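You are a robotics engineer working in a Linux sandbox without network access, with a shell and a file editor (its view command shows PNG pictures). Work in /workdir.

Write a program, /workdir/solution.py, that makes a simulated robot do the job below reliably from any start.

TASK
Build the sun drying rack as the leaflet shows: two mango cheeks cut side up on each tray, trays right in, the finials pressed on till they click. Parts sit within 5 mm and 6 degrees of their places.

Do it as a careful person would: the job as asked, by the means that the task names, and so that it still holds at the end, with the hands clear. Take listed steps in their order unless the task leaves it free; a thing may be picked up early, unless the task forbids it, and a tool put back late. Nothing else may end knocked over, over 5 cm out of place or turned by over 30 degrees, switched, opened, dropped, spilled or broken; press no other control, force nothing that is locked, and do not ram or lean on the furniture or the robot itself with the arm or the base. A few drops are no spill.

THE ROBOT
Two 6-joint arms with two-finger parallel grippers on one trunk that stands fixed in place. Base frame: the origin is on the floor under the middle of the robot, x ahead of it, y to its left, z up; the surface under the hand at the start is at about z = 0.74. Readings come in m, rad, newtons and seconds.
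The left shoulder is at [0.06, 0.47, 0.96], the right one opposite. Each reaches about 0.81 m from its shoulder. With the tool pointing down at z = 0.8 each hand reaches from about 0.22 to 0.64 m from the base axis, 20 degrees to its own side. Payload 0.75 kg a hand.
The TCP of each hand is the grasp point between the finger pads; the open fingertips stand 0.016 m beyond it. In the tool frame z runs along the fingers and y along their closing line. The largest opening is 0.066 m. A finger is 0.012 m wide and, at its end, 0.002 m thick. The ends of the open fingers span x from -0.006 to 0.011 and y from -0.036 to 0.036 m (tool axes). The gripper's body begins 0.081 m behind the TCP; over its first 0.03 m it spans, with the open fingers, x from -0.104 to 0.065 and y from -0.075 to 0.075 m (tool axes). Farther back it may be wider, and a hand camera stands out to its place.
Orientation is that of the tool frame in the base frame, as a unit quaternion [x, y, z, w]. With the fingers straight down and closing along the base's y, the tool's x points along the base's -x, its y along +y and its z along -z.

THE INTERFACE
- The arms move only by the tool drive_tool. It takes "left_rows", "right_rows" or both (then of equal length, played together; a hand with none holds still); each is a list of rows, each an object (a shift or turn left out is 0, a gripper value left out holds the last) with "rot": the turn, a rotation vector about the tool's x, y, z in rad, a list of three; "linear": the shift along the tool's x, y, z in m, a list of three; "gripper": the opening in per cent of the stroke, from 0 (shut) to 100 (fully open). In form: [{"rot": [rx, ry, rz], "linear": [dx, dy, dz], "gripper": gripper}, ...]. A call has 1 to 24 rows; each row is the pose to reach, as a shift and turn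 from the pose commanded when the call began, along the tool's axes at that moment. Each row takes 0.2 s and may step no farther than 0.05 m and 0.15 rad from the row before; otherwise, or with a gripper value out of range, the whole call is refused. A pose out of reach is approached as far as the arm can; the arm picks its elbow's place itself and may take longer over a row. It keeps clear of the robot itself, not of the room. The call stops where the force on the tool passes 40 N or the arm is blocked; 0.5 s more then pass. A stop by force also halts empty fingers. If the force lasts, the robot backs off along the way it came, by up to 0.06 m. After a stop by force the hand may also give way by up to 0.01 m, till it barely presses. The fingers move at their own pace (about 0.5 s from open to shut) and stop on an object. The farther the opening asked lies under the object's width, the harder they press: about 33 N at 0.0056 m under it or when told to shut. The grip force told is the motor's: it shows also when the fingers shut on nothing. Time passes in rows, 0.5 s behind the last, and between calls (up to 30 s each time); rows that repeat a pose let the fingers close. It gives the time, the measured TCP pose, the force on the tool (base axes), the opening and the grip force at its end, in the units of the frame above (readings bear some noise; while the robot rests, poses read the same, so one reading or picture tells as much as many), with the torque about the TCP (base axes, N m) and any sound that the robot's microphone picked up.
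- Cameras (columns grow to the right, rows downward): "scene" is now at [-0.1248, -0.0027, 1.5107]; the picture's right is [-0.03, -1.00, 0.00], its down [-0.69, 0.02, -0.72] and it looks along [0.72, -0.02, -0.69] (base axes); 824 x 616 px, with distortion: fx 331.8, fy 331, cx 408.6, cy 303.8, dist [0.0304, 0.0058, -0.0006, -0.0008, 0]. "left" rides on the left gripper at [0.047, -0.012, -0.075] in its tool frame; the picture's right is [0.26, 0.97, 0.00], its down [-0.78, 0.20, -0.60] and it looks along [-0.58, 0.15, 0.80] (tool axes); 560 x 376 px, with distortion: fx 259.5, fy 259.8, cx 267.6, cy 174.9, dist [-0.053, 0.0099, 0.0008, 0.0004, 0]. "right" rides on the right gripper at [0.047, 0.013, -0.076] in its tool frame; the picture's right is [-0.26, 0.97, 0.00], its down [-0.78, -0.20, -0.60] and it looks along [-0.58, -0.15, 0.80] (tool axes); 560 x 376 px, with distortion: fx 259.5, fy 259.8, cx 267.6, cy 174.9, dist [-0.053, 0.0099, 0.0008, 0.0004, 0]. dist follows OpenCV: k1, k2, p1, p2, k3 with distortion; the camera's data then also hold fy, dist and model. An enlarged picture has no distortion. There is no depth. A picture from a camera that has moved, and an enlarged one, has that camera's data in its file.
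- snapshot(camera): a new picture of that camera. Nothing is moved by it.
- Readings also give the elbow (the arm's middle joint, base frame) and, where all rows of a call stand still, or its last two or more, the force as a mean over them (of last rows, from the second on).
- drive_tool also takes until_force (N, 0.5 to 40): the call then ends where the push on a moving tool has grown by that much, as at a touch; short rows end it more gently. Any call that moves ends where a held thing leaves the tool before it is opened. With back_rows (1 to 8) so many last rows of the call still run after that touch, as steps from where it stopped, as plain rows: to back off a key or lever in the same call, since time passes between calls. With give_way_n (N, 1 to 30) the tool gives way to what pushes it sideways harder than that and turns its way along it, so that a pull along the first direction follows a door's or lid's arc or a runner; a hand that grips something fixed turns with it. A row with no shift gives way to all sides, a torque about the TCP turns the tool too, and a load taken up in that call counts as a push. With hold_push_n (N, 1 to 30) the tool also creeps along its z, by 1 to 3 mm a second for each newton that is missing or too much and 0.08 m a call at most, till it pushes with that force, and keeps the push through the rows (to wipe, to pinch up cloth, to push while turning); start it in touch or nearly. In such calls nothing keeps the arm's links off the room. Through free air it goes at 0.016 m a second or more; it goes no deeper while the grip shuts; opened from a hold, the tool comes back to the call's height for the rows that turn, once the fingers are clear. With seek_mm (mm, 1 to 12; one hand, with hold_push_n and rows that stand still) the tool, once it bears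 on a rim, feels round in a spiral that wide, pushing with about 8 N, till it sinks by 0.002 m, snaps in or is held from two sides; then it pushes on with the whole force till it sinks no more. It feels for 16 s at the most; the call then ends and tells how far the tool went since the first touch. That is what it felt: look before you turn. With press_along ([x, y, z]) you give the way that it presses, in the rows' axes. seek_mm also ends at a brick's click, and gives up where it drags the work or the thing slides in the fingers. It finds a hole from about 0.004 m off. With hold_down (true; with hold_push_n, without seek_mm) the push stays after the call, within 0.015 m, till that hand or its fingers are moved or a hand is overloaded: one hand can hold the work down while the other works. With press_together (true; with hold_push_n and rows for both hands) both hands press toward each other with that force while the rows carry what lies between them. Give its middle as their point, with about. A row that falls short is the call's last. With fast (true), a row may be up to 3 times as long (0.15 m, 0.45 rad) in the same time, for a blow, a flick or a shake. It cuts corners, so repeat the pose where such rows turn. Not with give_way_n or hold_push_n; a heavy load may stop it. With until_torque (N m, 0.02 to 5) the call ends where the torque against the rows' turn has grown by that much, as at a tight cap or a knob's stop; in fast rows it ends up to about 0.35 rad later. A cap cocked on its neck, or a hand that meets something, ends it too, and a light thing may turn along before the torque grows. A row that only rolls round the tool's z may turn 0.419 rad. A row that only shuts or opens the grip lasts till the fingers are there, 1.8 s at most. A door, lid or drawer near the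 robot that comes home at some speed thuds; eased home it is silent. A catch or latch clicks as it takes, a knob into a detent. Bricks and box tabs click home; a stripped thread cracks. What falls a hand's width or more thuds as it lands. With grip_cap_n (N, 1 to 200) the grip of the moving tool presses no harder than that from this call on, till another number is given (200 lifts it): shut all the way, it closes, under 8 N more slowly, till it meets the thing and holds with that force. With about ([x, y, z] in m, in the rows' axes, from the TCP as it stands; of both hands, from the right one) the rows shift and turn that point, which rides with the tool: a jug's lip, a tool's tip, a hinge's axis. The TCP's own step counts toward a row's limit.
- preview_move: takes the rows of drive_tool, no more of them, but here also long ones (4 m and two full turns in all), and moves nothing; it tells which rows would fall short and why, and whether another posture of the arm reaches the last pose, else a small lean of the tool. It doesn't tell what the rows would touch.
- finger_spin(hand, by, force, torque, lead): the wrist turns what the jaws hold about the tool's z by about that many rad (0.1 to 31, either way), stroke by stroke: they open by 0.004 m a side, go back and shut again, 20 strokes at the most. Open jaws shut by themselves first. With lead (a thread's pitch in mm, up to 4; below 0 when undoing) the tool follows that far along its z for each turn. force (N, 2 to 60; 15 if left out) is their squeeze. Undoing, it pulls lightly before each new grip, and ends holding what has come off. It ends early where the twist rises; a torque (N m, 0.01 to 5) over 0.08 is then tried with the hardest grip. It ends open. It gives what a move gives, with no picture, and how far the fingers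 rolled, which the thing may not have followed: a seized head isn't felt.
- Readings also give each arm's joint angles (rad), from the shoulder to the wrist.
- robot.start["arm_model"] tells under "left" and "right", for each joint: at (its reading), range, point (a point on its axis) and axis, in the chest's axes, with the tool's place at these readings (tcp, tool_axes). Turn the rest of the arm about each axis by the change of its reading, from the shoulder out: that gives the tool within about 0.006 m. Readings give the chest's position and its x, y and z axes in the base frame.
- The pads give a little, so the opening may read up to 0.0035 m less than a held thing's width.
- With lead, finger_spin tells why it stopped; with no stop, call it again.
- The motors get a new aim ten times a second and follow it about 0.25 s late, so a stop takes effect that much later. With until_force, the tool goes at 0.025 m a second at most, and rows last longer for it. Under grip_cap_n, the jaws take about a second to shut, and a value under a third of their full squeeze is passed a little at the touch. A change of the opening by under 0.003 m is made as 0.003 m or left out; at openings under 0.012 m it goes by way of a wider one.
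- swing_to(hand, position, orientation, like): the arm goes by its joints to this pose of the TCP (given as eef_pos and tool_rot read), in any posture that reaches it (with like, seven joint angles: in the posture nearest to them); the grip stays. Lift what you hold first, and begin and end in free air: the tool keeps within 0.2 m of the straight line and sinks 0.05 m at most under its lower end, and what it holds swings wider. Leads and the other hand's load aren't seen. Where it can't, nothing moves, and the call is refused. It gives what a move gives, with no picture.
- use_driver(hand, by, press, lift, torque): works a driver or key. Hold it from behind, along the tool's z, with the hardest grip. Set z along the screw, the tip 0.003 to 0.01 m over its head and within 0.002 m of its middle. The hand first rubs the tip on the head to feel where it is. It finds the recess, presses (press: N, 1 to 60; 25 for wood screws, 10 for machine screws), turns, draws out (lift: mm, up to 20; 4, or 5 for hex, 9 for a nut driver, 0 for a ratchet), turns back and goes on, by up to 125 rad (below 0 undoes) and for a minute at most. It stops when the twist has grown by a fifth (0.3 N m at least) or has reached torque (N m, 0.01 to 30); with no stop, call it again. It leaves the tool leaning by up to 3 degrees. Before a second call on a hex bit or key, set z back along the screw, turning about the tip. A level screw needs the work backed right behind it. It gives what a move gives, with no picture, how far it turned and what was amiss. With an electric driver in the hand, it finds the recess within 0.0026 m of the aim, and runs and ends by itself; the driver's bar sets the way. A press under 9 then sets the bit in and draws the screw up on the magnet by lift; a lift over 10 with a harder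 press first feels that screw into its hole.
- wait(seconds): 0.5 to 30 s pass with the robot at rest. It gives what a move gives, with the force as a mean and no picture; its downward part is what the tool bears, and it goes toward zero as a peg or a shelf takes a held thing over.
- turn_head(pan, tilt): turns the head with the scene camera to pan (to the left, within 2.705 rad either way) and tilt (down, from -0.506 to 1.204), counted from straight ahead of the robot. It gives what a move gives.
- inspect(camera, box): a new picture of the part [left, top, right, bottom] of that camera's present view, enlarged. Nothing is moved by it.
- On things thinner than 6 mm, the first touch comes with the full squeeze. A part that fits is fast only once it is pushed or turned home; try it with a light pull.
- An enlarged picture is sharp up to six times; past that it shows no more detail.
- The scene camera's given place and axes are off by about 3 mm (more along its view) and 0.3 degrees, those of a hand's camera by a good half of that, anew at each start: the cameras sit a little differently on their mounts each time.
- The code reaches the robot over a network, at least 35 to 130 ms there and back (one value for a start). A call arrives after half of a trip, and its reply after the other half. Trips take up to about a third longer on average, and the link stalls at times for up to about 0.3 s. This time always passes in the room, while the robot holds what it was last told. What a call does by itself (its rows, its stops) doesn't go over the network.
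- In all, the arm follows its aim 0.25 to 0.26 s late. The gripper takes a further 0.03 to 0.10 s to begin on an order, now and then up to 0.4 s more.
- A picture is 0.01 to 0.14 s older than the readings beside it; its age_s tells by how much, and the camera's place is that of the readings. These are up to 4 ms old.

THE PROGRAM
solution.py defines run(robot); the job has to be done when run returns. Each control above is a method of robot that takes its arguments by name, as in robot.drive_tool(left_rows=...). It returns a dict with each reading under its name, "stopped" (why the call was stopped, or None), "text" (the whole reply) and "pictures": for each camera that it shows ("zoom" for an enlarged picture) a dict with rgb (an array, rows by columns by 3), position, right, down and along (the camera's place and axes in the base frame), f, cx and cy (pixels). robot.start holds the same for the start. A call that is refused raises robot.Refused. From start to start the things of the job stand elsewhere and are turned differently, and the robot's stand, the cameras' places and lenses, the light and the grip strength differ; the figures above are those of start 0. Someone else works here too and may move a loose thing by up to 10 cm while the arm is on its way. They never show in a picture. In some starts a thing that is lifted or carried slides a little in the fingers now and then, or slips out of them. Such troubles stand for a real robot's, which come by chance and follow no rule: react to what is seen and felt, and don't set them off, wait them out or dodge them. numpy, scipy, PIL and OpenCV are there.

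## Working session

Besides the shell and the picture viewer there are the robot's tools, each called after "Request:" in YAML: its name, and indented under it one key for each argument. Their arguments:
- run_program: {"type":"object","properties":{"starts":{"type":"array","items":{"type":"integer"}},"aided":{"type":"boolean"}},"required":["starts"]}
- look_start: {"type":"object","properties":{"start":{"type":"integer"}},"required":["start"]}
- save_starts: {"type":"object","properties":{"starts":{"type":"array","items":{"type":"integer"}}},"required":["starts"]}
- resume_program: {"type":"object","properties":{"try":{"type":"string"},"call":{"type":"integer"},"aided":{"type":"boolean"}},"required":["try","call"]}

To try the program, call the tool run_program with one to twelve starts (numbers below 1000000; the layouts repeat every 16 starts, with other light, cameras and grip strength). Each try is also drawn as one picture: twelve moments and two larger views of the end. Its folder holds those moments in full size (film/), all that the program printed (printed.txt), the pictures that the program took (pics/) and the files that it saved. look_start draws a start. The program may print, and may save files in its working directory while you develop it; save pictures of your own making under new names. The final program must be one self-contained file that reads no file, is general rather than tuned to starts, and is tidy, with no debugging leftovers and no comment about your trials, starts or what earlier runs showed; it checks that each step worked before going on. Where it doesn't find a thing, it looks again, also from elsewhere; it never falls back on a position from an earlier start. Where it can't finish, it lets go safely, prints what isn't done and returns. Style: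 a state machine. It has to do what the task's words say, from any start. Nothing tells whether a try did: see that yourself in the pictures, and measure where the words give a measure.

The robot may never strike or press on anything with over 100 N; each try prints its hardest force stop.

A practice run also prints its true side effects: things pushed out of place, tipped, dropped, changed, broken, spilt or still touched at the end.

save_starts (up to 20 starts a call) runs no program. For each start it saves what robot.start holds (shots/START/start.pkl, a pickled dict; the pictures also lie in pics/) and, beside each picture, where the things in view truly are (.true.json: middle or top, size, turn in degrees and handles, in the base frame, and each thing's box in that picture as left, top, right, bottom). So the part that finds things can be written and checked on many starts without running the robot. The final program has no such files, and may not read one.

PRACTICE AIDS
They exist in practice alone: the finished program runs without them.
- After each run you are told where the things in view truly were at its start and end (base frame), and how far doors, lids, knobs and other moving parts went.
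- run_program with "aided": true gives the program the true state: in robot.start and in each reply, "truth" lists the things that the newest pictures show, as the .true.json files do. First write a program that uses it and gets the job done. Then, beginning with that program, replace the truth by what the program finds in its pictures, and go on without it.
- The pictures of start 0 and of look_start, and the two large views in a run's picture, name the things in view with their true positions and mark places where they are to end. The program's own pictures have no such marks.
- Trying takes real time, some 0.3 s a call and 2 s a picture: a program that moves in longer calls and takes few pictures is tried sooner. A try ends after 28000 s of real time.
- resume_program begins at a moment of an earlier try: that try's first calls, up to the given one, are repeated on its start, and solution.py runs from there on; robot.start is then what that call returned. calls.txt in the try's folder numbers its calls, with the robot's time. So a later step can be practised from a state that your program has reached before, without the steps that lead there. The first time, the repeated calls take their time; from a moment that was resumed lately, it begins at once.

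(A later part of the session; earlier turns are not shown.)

View /workdir/pics/a.png

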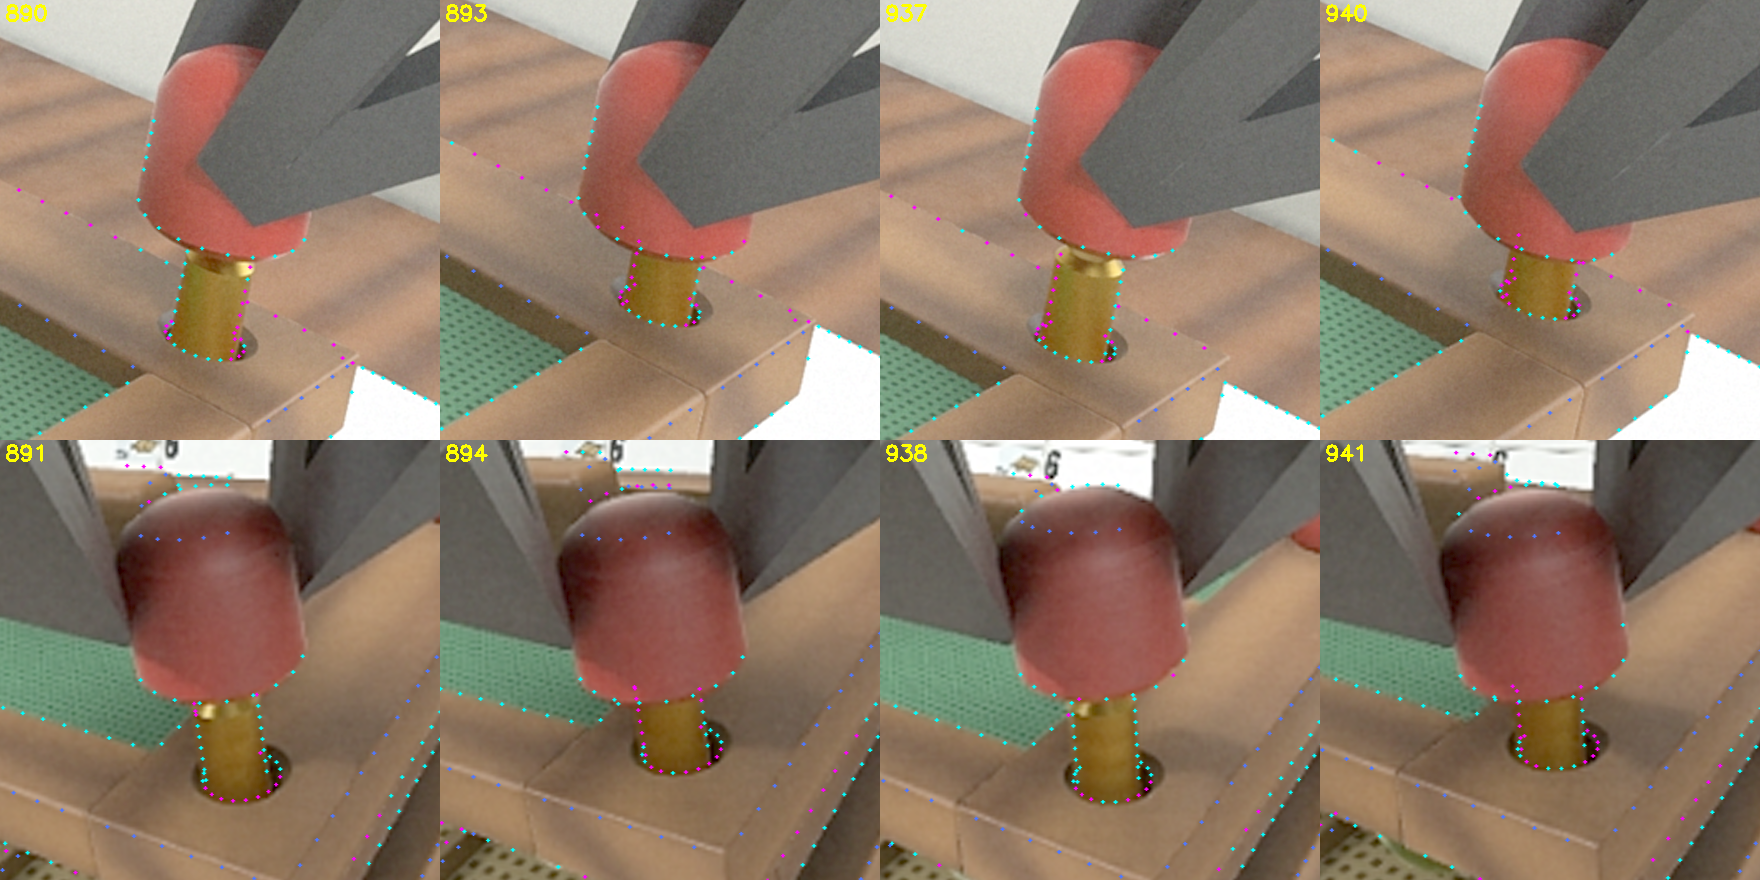

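```bash
cd /workdir && ls && wc -l src/*.py && cat mk.sh
```

```text
__pycache__
cal2.pkl
coll.py
dv.py
e1.py
e2.py
e3.py
e4.py
ed.py
fake.py
geo.py
kin.py
mk.sh
mlib.py
parts0.py
pics
runs
shots
solution.py
src
start0
t1.py
t10.py
t11.py
t12.py
t13.py
t14.py
t15.py
t16.pkl
t16.py
t17.py
t18.py
t19.py
t2.py
t20.py
t21.py
t22.py
t23.py
t3.py
t3b.py
t4.py
t5.py
t6.py
t7.py
t8.py
t9.py
tile.py
views2.pkl
vis.py
   147 src/a_geom.py
   139 src/b_parts.py
   268 src/c_vision.py
   233 src/d_arm.py
   409 src/e_world.py
   328 src/f_skills.py
   243 src/g_build.py
   123 src/h_job.py
    21 src/x1.py
    20 src/x2.py
    27 src/x3.py
    18 src/x4.py
     9 src/x5.py
    27 src/x6.py
    21 src/x7.py
    51 src/z_dev.py
  2084 total
#!/bin/bash
# mk.sh x.py [checkpoint.pkl]
cd /workdir/src; cat [a-h]_*.py z_dev.py > ../solution.py
if [ -n "$2" ]; then (cd ..; python3 -c "
import sys,zlib,base64,re
f='$2'; print('RESUME =',repr((base64.b64encode(zlib.compress(open(f,'rb').read(),9)).decode(),int(re.search(r'ck_(\d+)',f)[1]))))" >> solution.py); fi
cat "$1" >> ../solution.py; python3 -m py_compile ../solution.py
```

```bash
cd /workdir && cat src/a_geom.py src/b_parts.py
```

```text
"""Builds the sun drying rack with two arms, guided by the two hand cameras."""
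import re
from collections import namedtuple
from contextlib import suppress
from copy import copy

import cv2
import numpy as np
from scipy.linalg import block_diag
from scipy.optimize import least_squares
from scipy.spatial.transform import Rotation

# ---------------------------------------------------------------- geometry

EX, EY, EZ = np.eye(3)
inv, norm = np.linalg.inv, np.linalg.norm
rad = np.radians


def rx(a):
    c, s = np.cos(a), np.sin(a)
    return np.array([[1, 0, 0], [0, c, -s], [0, s, c]])


def ry(a):
    c, s = np.cos(a), np.sin(a)
    return np.array([[c, 0, s], [0, 1, 0], [-s, 0, c]])


def rz(a):
    c, s = np.cos(a), np.sin(a)
    return np.array([[c, -s, 0], [s, c, 0], [0, 0, 1]])


def pose(R=np.eye(3), p=(0, 0, 0)):
    T = np.eye(4)
    T[:3, :3], T[:3, 3] = R, p
    return T


def shift(x=0.0, y=0.0, z=0.0):
    return pose(p=(x, y, z))


def planar(x, y, z, yaw=0.0):
    return pose(rz(yaw), (x, y, z))


def apply(T, points):
    return np.asarray(points) @ T[:3, :3].T + T[:3, 3]


def twist(v):
    """The pose that shifts by v[:3] and turns by the rotation vector v[3:]."""
    return pose(cv2.Rodrigues(np.array(v[3:], float))[0], v[:3])


def untwist(T):
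    return np.r_[T[:3, 3], Rotation.from_matrix(T[:3, :3]).as_rotvec()]


def adjoint(T):
    """Turns a small twist in the frame T into the same twist in T's parent frame."""
    R = T[:3, :3]
    return np.block([[R, np.cross(T[:3, 3], R.T).T], [0 * R, R]])


def between(A, B, part):
    return A @ twist(untwist(inv(A) @ B) * part)


def yaw_of(T):
    return np.arctan2(T[1, 0], T[0, 0])


def tilt_of(T):
    return np.arccos(np.clip(T[2, 2], -1, 1))


def wrap(angle, period=2 * np.pi):
    return (angle + period / 2) % period - period / 2


def fingers(yaw=0.0, lean=0.0, spin=0.0):
    """Tool orientation (degrees): straight down, leaning towards the heading yaw, rolled by spin."""
    return rz(rad(yaw)) @ ry(np.pi - rad(lean)) @ rz(rad(spin))


# ---------------------------------------------------------------- the arms' build

UPPER_ARM, ELBOW_KINK, FOREARM, HAND = 0.30594, 0.1974, 0.300, 0.1998
SIDE = {"left": 1, "right": -1}
JOINT_LOW = np.array([-2.9, -1.7, 0.38, -2.9, -1.7, -2.95])
JOINT_HIGH = np.array([2.9, 1.15, 2.9, 2.9, 2.1, 2.95])


def shoulder(hand):
    return np.array([0.06, 0.47 * SIDE[hand], 0.96])


def chain(hand, q):
    """The tool pose, and a point on and the direction of each joint's axis."""
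    base = rz(q[0])
    fore = base @ ry(q[1] + q[2])
    top = shoulder(hand)
    elbow = top + base @ ry(q[1] + ELBOW_KINK)[:, 2] * UPPER_ARM
    wrist = elbow + fore[:, 2] * FOREARM
    rolled = fore @ rz(q[3])
    R = rolled @ ry(q[4]) @ rz(q[5])
    points = np.array([top, top, elbow, wrist, wrist, wrist])
    axes = np.array([EZ, base[:, 1], base[:, 1], fore[:, 2], rolled[:, 1], R[:, 2]])
    return pose(R, wrist + R[:, 2] * HAND), points, axes


def forward(hand, q):
    return chain(hand, q)[0]


def jacobian(hand, q):
    """Shift and turn of the tool (base axes) for each joint's motion."""
    T, points, axes = chain(hand, q)
    return np.c_[np.cross(axes, T[:3, 3] - points), axes].T


def inverse(hand, T):
    """The elbow-up joint angles for a tool pose, or None where it is out of range."""
    w = T[:3, 3] - T[:3, 2] * HAND - shoulder(hand)
    cos = (w @ w - UPPER_ARM ** 2 - FOREARM ** 2) / (2 * UPPER_ARM * FOREARM)
    if abs(cos) >= 1:
        return None
    bend, heading = np.arccos(cos), np.arctan2(w[1], w[0])
    lift = np.arctan2(np.hypot(w[0], w[1]), w[2]) - np.arctan2(FOREARM * np.sin(bend), UPPER_ARM + FOREARM * cos)
    M = (rz(heading) @ ry(lift + bend)).T @ T[:3, :3]
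    q = np.array([heading, lift - ELBOW_KINK, bend + ELBOW_KINK, np.arctan2(M[1, 2], M[0, 2]),
                  np.arccos(np.clip(M[2, 2], -1, 1)), np.arctan2(M[2, 1], -M[2, 0])])
    return q if np.all((q > JOINT_LOW) & (q < JOINT_HIGH)) else None


def joints_in(reply, hand):
    j, mirror = reply[hand + "_joint angles"], -SIDE[hand]
    return np.array([mirror * j[0], j[1], j[3], mirror * j[4], j[5], mirror * j[6]])


def tool_in(reply, hand):
    return pose(Rotation.from_quat(reply[hand + "_tool_rot"]).as_matrix(), reply[hand + "_eef_pos"])


# ---------------------------------------------------------------- the kit's parts

# Colours as log(red / green) and log(green / blue), against the white mat.
WOOD, CANE, BRASS, FLESH = (0.33, 0.30), (0.18, 0.37), (0.24, 0.74), (0.015, 0.34)
RED, NET, GREY = (0.72, 0.02), (-0.39, 0.26), (0.0, 0.0)


class Shape:
    """A part's solid boxes and its edges, as points with a tangent, two face normals and a rounding."""

    STEP = 0.004

    def __init__(self, colour, boxes=(), cores=(), rods=(), rims=()):
        """boxes and cores: (x0, x1, y0, y1, z0, z1[, rounding]) in mm, cores without edges;
        rods: (x, y, radius, z0, z1, colour); rims: (x, y, z, half x, half y, up, out, rounding)."""
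        solid = [b[:6] for b in (*boxes, *cores)]
        solid += [(x - .8 * r, x + .8 * r, y - .8 * r, y + .8 * r, a, b) for x, y, r, a, b, _ in rods]
        solid = np.array(solid, float).reshape(-1, 6) / 1000
        self.low, self.high = solid[:, 0::2], solid[:, 1::2]
        rows = []
        for low, high, box in zip(self.low, self.high, boxes):
            rows += [(*row, False, colour) for row in self.box_edges(low, high, sum(box[6:]) / 1000)]
        for x, y, r, a, b, paint in rods:
            for z in np.arange(a + r / 3 + .5, b - r / 3, 1.5):
                rows += [(np.array([x, y, z]) / 1000, s * EZ, 0 * EZ, 0 * EZ, r / 1000, False, paint) for s in (1, -1)]
        for x, y, z, a, b, up, out, r in rims:
            for t in np.linspace(0, 2 * np.pi, max(20, int(a + b)), endpoint=False):
                side = np.array([b * np.cos(t), a * np.sin(t), 0])
                side *= out / norm(side)
                point = np.array([x + a * np.cos(t), y + b * np.sin(t), z]) - r * (side + up * EZ)
                rows.append((point / 1000, np.cross(EZ, side), up * EZ, side, r / 1000, up > 0 and r == 0, colour))
        self.points, self.tangent, self.face1, self.face2, self.rounding, self.marked, self.colour = (
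            np.array(column) for column in zip(*rows))
        self.balls = np.c_[self.points[::1 + len(rows) // 120], np.full(len(rows[::1 + len(rows) // 120]), 0.002)]
        self.middle = (self.low.min(0) + self.high.max(0)) / 2
        self.reach = norm(self.high.max(0) - self.middle)

    def box_edges(self, low, high, rounding):
        for axis in range(3):
            j, k = (a for a in range(3) if a != axis)
            length = high[axis] - low[axis] - 0.003
            count = max(1, round(length / self.STEP))
            for sj, sk in ((1, 1), (1, -1), (-1, 1), (-1, -1)):
                a, b = sj * np.eye(3)[j], sk * np.eye(3)[k]
                for t in (np.arange(count) + 0.5) / count:
                    point = np.where(a + b > 0, high, low)
                    point[axis] += 0.0015 + t * length
                    if not (self.holds(point + 3e-4 * (a - b)) or self.holds(point + 3e-4 * (b - a))):
                        yield point - rounding * (a + b), np.eye(3)[axis], a, b, rounding

    def holds(self, point):
        return np.any(np.all((point > self.low) & (point < self.high), 1))

    def distance(self, centres, radii, within):
        """The least distance from the balls to the solid, if that is under within."""
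        near = norm(centres - self.middle, axis=1) - radii - self.reach < within
        if not near.any():
            return within
        out = np.maximum(self.low - centres[near, None], centres[near, None] - self.high)
        return (norm(np.maximum(out, 0), axis=2) + np.minimum(out.max(2), 0) - radii[near, None]).min()

    def outline(self, eye):
        """Edge points as seen from eye, their outward directions, which show, and which are mere creases."""
        view = eye - self.points
        view /= norm(view, axis=1)[:, None]
        f1, f2 = (view * self.face1).sum(1), (view * self.face2).sum(1)
        out = np.cross(self.tangent, view)
        length = norm(out, axis=1)
        out /= np.maximum(length, 1e-9)[:, None]
        out[(out * (self.face1 + self.face2)).sum(1) < 0] *= -1
        crease = (f1 > 0) & (f2 > 0)
        out[crease] = np.where(self.marked[:, None], self.face2, (self.face1 + self.face2) * 0.707)[crease]
        rod = ~self.face1.any(1)
        shows = (length > 0.2) & (rod | np.where(self.marked, f1 > 0.15, np.maximum(f1, f2) > 0.03))
        return self.points + out * self.rounding[:, None], out, shows, crease & ~self.marked

    def hides(self, points, eye):
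        way = eye - points
        length = norm(way, axis=1)[:, None]
        way = np.where(np.abs(way) < 1e-9, 1e-9, way) / length
        a = (self.low + 3e-4 - points[:, None]) / way[:, None]
        b = (self.high - 3e-4 - points[:, None]) / way[:, None]
        enter, leave = np.minimum(a, b).max(2), np.maximum(a, b).min(2)
        return ((leave > np.maximum(enter, 0) + 0.0015) & (enter < length)).any(1)


def make_shapes():
    corners = [(x, y) for x in (-46, 46) for y in (-65, 65)]
    ladder = [(x - 8, x + 8, -7, 7, 14.3, 163, 1) for x in (-46, 46)] + [(-38, 38, -7, 7, 145.5, 163, 1)]
    for z in (27, 73, 119):
        ladder += [(-38, 38, -7, 7, z - 7.5, z + 8.4, 1), (-48, 48, -17, -7, z - 7.3, z)]
    roof = [(-60, 60, -78, -52, 0, 9), (-60, 60, 52, 78, 0, 9), (-60, -46, -52, 52, 0, 9), (46, 60, -52, 52, 0, 9),
            (-7.5, 7.5, -52, 52, 0, 9), (-6.5, 6.5, -24, 24, 9, 30, 2)]
    tray = [(-37, 65, -57, -53, 0, 10), (-37, 65, 53, 57, 0, 10), (65.5, 69.5, -53, 53, 0, 10),
            (-31, 65.5, -1.6, 1.6, 0, 8), (-45.4, -37, -65, 65, 0, 13, 1), (-69.5, -45.4, -10, 10, 0, 17.5, 2.5)]
    cheek = [(35, 7, 14), (31, 11.5, 14), (26, 15, 10), (20, 17.5, 12), (12, 20, 14), (14, 8, 0)]
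    return {
        "base": Shape(WOOD, [(-66, 66, -88, 88, 0.7, 23)], rims=[(x, y, 23, 5.6, 5.6, 1, -1, 0) for x, y in corners]),
        "holder": Shape(GREY, [(-62, 62, -20, 16, 0, 15.5)]),
        "ladder": Shape(WOOD, ladder, [(x - 5, x + 5, -5, 5, 0, 14) for x in (-46, 46)],
                        rods=[(x, 0, 3.7, 163, 185, BRASS) for x in (-46, 46)]),
        "roof": Shape(WOOD, roof, [(-60, 60, -78, 78, 0, 4)], rims=[(x, y, 9, 4.7, 4.7, 1, -1, 0) for x, y in corners]),
        "tray": Shape(CANE, tray, [(-37, 69, -56, 56, 0, 3), (62, 69, -56, 56, 0, 10), (-37, -31, -56, 56, 0, 10)]),
        "cheek": Shape(FLESH, cores=[(-x, x, -y, y, z, 21) for x, y, z in cheek], rims=[(0, 0, 22, 35.8, 20.15, 1, 1, 0)]),
        "finial": Shape(RED, cores=[(-7, 7, -7, 7, 16, 19)], rods=[(0, 0, 9.8, 0, 16, RED)],
                        rims=[(0, 0, 20, 9.8, 9.8, 1, 1, 6), (0, 0, 0, 9.8, 9.8, -1, 1, 1)]),
        "mat": Shape(GREY, [(-240.6, 78, -438.5, 440, -8, 0)]),
    }


SHAPES = make_shapes()
MAT_Z = 0.748
KIT = {"ladder": 2, "roof": 1, "tray": 3, "cheek": 6, "finial": 4}
SYMMETRY = {"roof": 2, "cheek": 2, "finial": 24}


class Part:
    def __init__(self, kind, T):
        self.kind, self.shape, self.T = kind, SHAPES[kind], T
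        self.symmetry = SYMMETRY.get(kind, 1)

    @property
    def at(self):
        return self.T[:3, 3]

    def like_poses(self, T):
        """The poses in which the part looks just as it does at T."""
        return [T @ planar(0, 0, 0, 2 * np.pi * k / self.symmetry) for k in range(self.symmetry)]

    def offset(self, T):
        """How far the part is from the pose T, in metres and in radians."""
        step = inv(T) @ self.T
        yaw = 0 if self.kind == "finial" else wrap(yaw_of(step), 2 * np.pi / self.symmetry)
        return norm(step[:3, 3]), np.hypot(tilt_of(step), yaw)

    def is_at(self, T, within=0.004, angle=5):
        return bool(np.all(np.less(self.offset(T), (within, rad(angle)))))
```

```bash
cd /workdir && cat src/d_arm.py
```

```text
# ---------------------------------------------------------------- moving

STROKE = 0.066
# How far each joint rests from its aim after moving up, and after moving down.
USUAL_LAG = np.array([[-0.002, -0.007, -0.007, -0.001, 0.001, -0.001], [0.003, 0.024, 0.006, 0.001, 0.005, 0.001]])
STIFFNESS = np.array([155, 260, 330, 55, 125, 50])
# The spread of the joints' zero errors, and of the camera's place and turn on its mount.
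ERROR_SPREAD = np.array([0.02, 0.015, 0.015, 0.04, 0.04, 0.04, 0.002, 0.002, 0.002, 0.004, 0.004, 0.004])


class Trouble(Exception):
    """A step did not go as planned. The parts given as lost are no longer where they were thought to be."""

    def __init__(self, message, *lost):
        super().__init__(message)
        self.lost = lost


def finger_balls():
    balls = []
    for back in (1, 6, 12, 19, 27, 36, 47, 60, 78):
        r, half = min(1 + 0.135 * back, 11), min(6 + 0.31 * back, 24)
        balls += [(2 + x, r, 16 - back, r + 0.5) for x in np.linspace(r * 0.7 - half, half - r * 0.7, 3)]
    return np.array(balls) / 1000


FINGER_BALLS = finger_balls()
BODY_BALLS = np.array([(x, y, -98, 19) for x in (-7, 7) for y in np.linspace(-59, 59, 6)]
                      + [(52, 0, -80, 19), (-45, 0, -125, 18), (-82, 0, -117, 31), (0, 0, -140, 36),
                         (0, 0, -195, 48)]) / 1000


def hand_balls(opening):
    finger = FINGER_BALLS + [0, opening / 2, 0, 0]
    return np.r_[finger, finger * [1, -1, 1, 1], BODY_BALLS]


def placed(T, balls):
    return np.c_[apply(T, balls[:, :3]), balls[:, 3]]


def apart(these, those):
    return (norm(these[:, None, :3] - those[:, :3], axis=2) - these[:, 3:] - those[:, 3]).min()


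class Arm:
    """One arm: its readings, its calibration, what it holds, and moves that allow for the joints' friction."""

    def __init__(self, robot, hand):
        self.robot, self.hand = robot, hand
        self.errors = np.zeros(12)
        self.bias = np.eye(4)
        self.sightings = []
        self.white = None
        self.lens = dict(robot.start["pictures"][hand], rgb=np.zeros_like(robot.start["pictures"][hand]["rgb"]))
        self.load, self.width, self.origin, self.grasp = {}, 0.0, None, None
        self.snapped = False
        self.lag, self.drift, self.heading = USUAL_LAG.copy(), np.zeros(6), np.zeros(6)
        self.read(robot.start)
        self.aim = tool_in(robot.start, hand)
        self.goal = self.q

    def read(self, reply):
        self.reply = reply
        self.opening = reply[self.hand + "_opening"]
        self.q = joints_in(reply, self.hand)
        gap = tool_in(reply, self.hand)[:3, 3] - forward(self.hand, self.q)[:3, 3]
        J = jacobian(self.hand, self.q)[:3, :3]
        self.q[:3] += 0.5 * np.linalg.solve(J.T @ J + 0.003 * np.eye(3), J.T @ gap)
        self.carry_along()

    @property
    def held(self):
        """The part in the fingers. It is the first of the load, which maps it and what rides on it to their poses in the tool."""
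        return next(iter(self.load), None)

    @property
    def grip(self):
        return self.load[self.held]

    def carry_along(self):
        for part, grip in self.load.items():
            part.T = self.tool() @ grip

    def note_load(self, parts):
        self.load = {part: inv(self.tool()) @ part.T for part in parts}

    def tool(self, q=None):
        return self.bias @ forward(self.hand, (self.q if q is None else q) + self.errors[:6])

    def joints_for(self, T):
        q = inverse(self.hand, inv(self.bias) @ T)
        return None if q is None else q - self.errors[:6]

    def mount(self):
        return twist(self.errors[6:]) @ MOUNT[self.hand]

    def camera_by(self, errors, q):
        return forward(self.hand, q + errors[:6]) @ twist(errors[6:]) @ MOUNT[self.hand]

    def balls(self, q=None, opening=None):
        T, points, _ = chain(self.hand, (self.q if q is None else q) + self.errors[:6])
        forearm = points[3] + np.linspace(0.15, 1, 6)[:, None] * (points[2] - points[3])
        return np.r_[placed(self.bias @ T, hand_balls(self.opening if opening is None else opening)),
                     np.c_[forearm, np.full(6, 0.04)]]

    # -- calibration

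    def learn(self, view):
        """Keeps a located camera pose for the calibration."""
        doubt = inv(view.information + np.eye(6)) + np.diag(np.repeat([0.0007, 0.0025], 3) ** 2)
        self.sightings.append((view.q, view.T, np.linalg.cholesky(inv(doubt)).T))

    def sway(self, q):
        """How each of the errors twists the camera."""
        camera, tool = self.camera_by(self.errors, q), forward(self.hand, q + self.errors[:6])
        J = np.c_[jacobian(self.hand, q + self.errors[:6]), np.kron(np.eye(2), tool[:3, :3])]
        J[:3] += np.cross(J[3:].T, camera[:3, 3] - tool[:3, 3]).T
        return np.kron(np.eye(2), camera[:3, :3].T) @ J

    def calibrate(self):
        information, pull = np.diag(ERROR_SPREAD ** -2), -self.errors / ERROR_SPREAD ** 2
        for q, T, weight in self.sightings:
            J, miss = weight @ self.sway(q), weight @ untwist(inv(self.camera_by(self.errors, q)) @ T)
            trust = 1 / (1 + miss @ miss / 16)
            information, pull = information + trust * J.T @ J, pull + trust * J.T @ miss
        self.errors = self.errors + np.linalg.solve(information, pull)

    # -- motion

    def command(self, aims, opening=None, **options):
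        """Sends commanded tool poses, in as many calls as they need."""
        poses, last = [], self.aim
        for aim in aims:
            step = untwist(inv(last) @ aim)
            count = int(max(norm(step[:3]) / 0.047, norm(step[3:]) / 0.143)) + 1
            poses += [between(last, aim, (k + 1) / count) for k in range(count)]
            last = aim
        for first in range(0, len(poses), 24):
            steps = [untwist(inv(self.aim) @ T) for T in poses[first:first + 24]]
            rows = [{"linear": s[:3].tolist(), "rot": s[3:].tolist()} for s in steps]
            if opening is not None:
                rows[0]["gripper"] = float(np.clip(100 * opening / STROKE, 0, 100))
            reply = self.robot.drive_tool(**{self.hand + "_rows": rows}, **options)
            self.aim = poses[first:first + 24][-1]
            self.read(reply)
            for sound in re.findall("snap|click|pop", reply.get("heard") or ""):
                self.snapped = sound != "pop"
            stopped = reply["stopped"] or ("out of reach" if "out of reach" in reply["text"] else "")
            if stopped:
                self.aim, self.goal, self.heading = tool_in(reply, self.hand), self.q, np.zeros(6)
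            if self.held and ("left the tool" in stopped or self.opening < self.width - 0.008):
                fallen, self.load = list(self.load), {}
                raise Trouble(f"the {fallen[0].kind} slipped out of the fingers", *fallen)
            if stopped:
                raise Trouble(f"the {self.hand} arm was stopped: {stopped}")

    def expected_lag(self, q):
        lag = self.lag.copy()
        lag[1, 1] += 0.025 * (np.sin(q[1] + ELBOW_KINK) - 0.6)
        return lag.mean(0) + self.heading * (lag[0] - lag[1]) / 2 + self.drift

    def follow(self, path, opening=None, free=True, **options):
        """Goes through joint angles, one to a row. In free air it learns the lag from where it ends."""
        aims = []
        for q in path:
            self.heading = np.clip(self.heading + (q - self.goal) / 0.0008, -1, 1)
            self.goal = q
            aims.append(forward(self.hand, q - self.expected_lag(q)))
        self.command(aims, opening, **options)
        if free:
            miss = np.clip(self.q - self.goal, -0.02, 0.02)
            self.drift += miss * [0.35, 0.1, 0.25, 0.5, 0.5, 0.5]
            for side, sign in enumerate((1, -1)):
                self.lag[side] += miss * [0.15, 0.6, 0.2, 0, 0, 0] * (self.heading * sign > 0.9)

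    def paced(self, corners, speed):
        """Rows along a chain of joint angles that start and end gently; speed in m/s."""
        corners = np.array(corners)
        tools = [forward(self.hand, q) for q in corners]
        steps = [untwist(inv(a) @ b) for a, b in zip(tools, tools[1:])]
        lengths = [max(norm(s[:3]), norm(s[3:]) * 0.3, np.abs(d).max() * 0.15, 1e-6)
                   for s, d in zip(steps, np.diff(corners, axis=0))]
        marks = np.r_[0, np.cumsum(lengths)]
        count = int(marks[-1] / speed / 0.2 * 1.3) + 2
        t = np.arange(1, count + 1) / count
        eased = 0.35 * t + 0.65 * t * t * (3 - 2 * t)
        return np.stack([np.interp(eased * marks[-1], marks, joint) for joint in corners.T], 1)

    def line(self, start, end, about=np.eye(4)):
        """Joint angles along a straight move of the frame about (in the tool), or None if out of reach."""
        a, b = start @ about, end @ about
        step = untwist(inv(a) @ b)
        count = int(max(norm(step[:3]) / 0.012, norm(step[3:]) / 0.06)) + 1
        path = [self.joints_for(between(a, b, k / count) @ inv(about)) for k in range(count + 1)]
        if any(q is None for q in path) or np.abs(np.diff(path, axis=0)).max() > 0.6:
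            return None
        return path

    def slide(self, T, speed=0.06, **options):
        """Moves the tool straight to T."""
        path = self.line(self.tool(self.goal), T)
        if path is None:
            raise Trouble(f"the {self.hand} arm can't reach")
        self.follow(self.paced(path, speed), **options)

    def miss(self, T, about=np.eye(4)):
        step = untwist(inv(T @ about) @ self.tool() @ about)
        return max(norm(step[:3]), 0.06 * norm(step[3:]))

    def settle(self, T, within=0.0013, about=np.eye(4), tries=3):
        """Nudges the joints till the frame about (in the tool) is where it is with the tool at T."""
        q = self.joints_for(T)
        if q is None:
            raise Trouble(f"the {self.hand} arm can't reach")
        for _ in range(tries):
            if self.miss(T, about) < within:
                break
            off = q - self.q
            self.heading = np.where(np.abs(off) > [0.0012, 0.002, 0.003, 0.003, 0.003, 0.003], np.sign(off), self.heading)
            self.goal = q
            self.follow([q])

    def press(self, point, force):
        """Bears straight down at the point, up to the force and back to none: each joint aims beyond by what it yields."""
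        q = self.goal - self.expected_lag(self.goal)
        yields = jacobian(self.hand, self.q).T @ np.r_[-EZ, np.cross(point - self.tool()[:3, 3], -EZ)] / STIFFNESS
        self.command([forward(self.hand, q + share * force * yields) for share in (0.2, 0.4, 0.6, 0.8, 1, 1, 1, 0.6, 0.3, 0)])

    def set_fingers(self, opening, force=None):
        self.command([self.aim], opening, **({} if force is None else {"grip_cap_n": force}))
```

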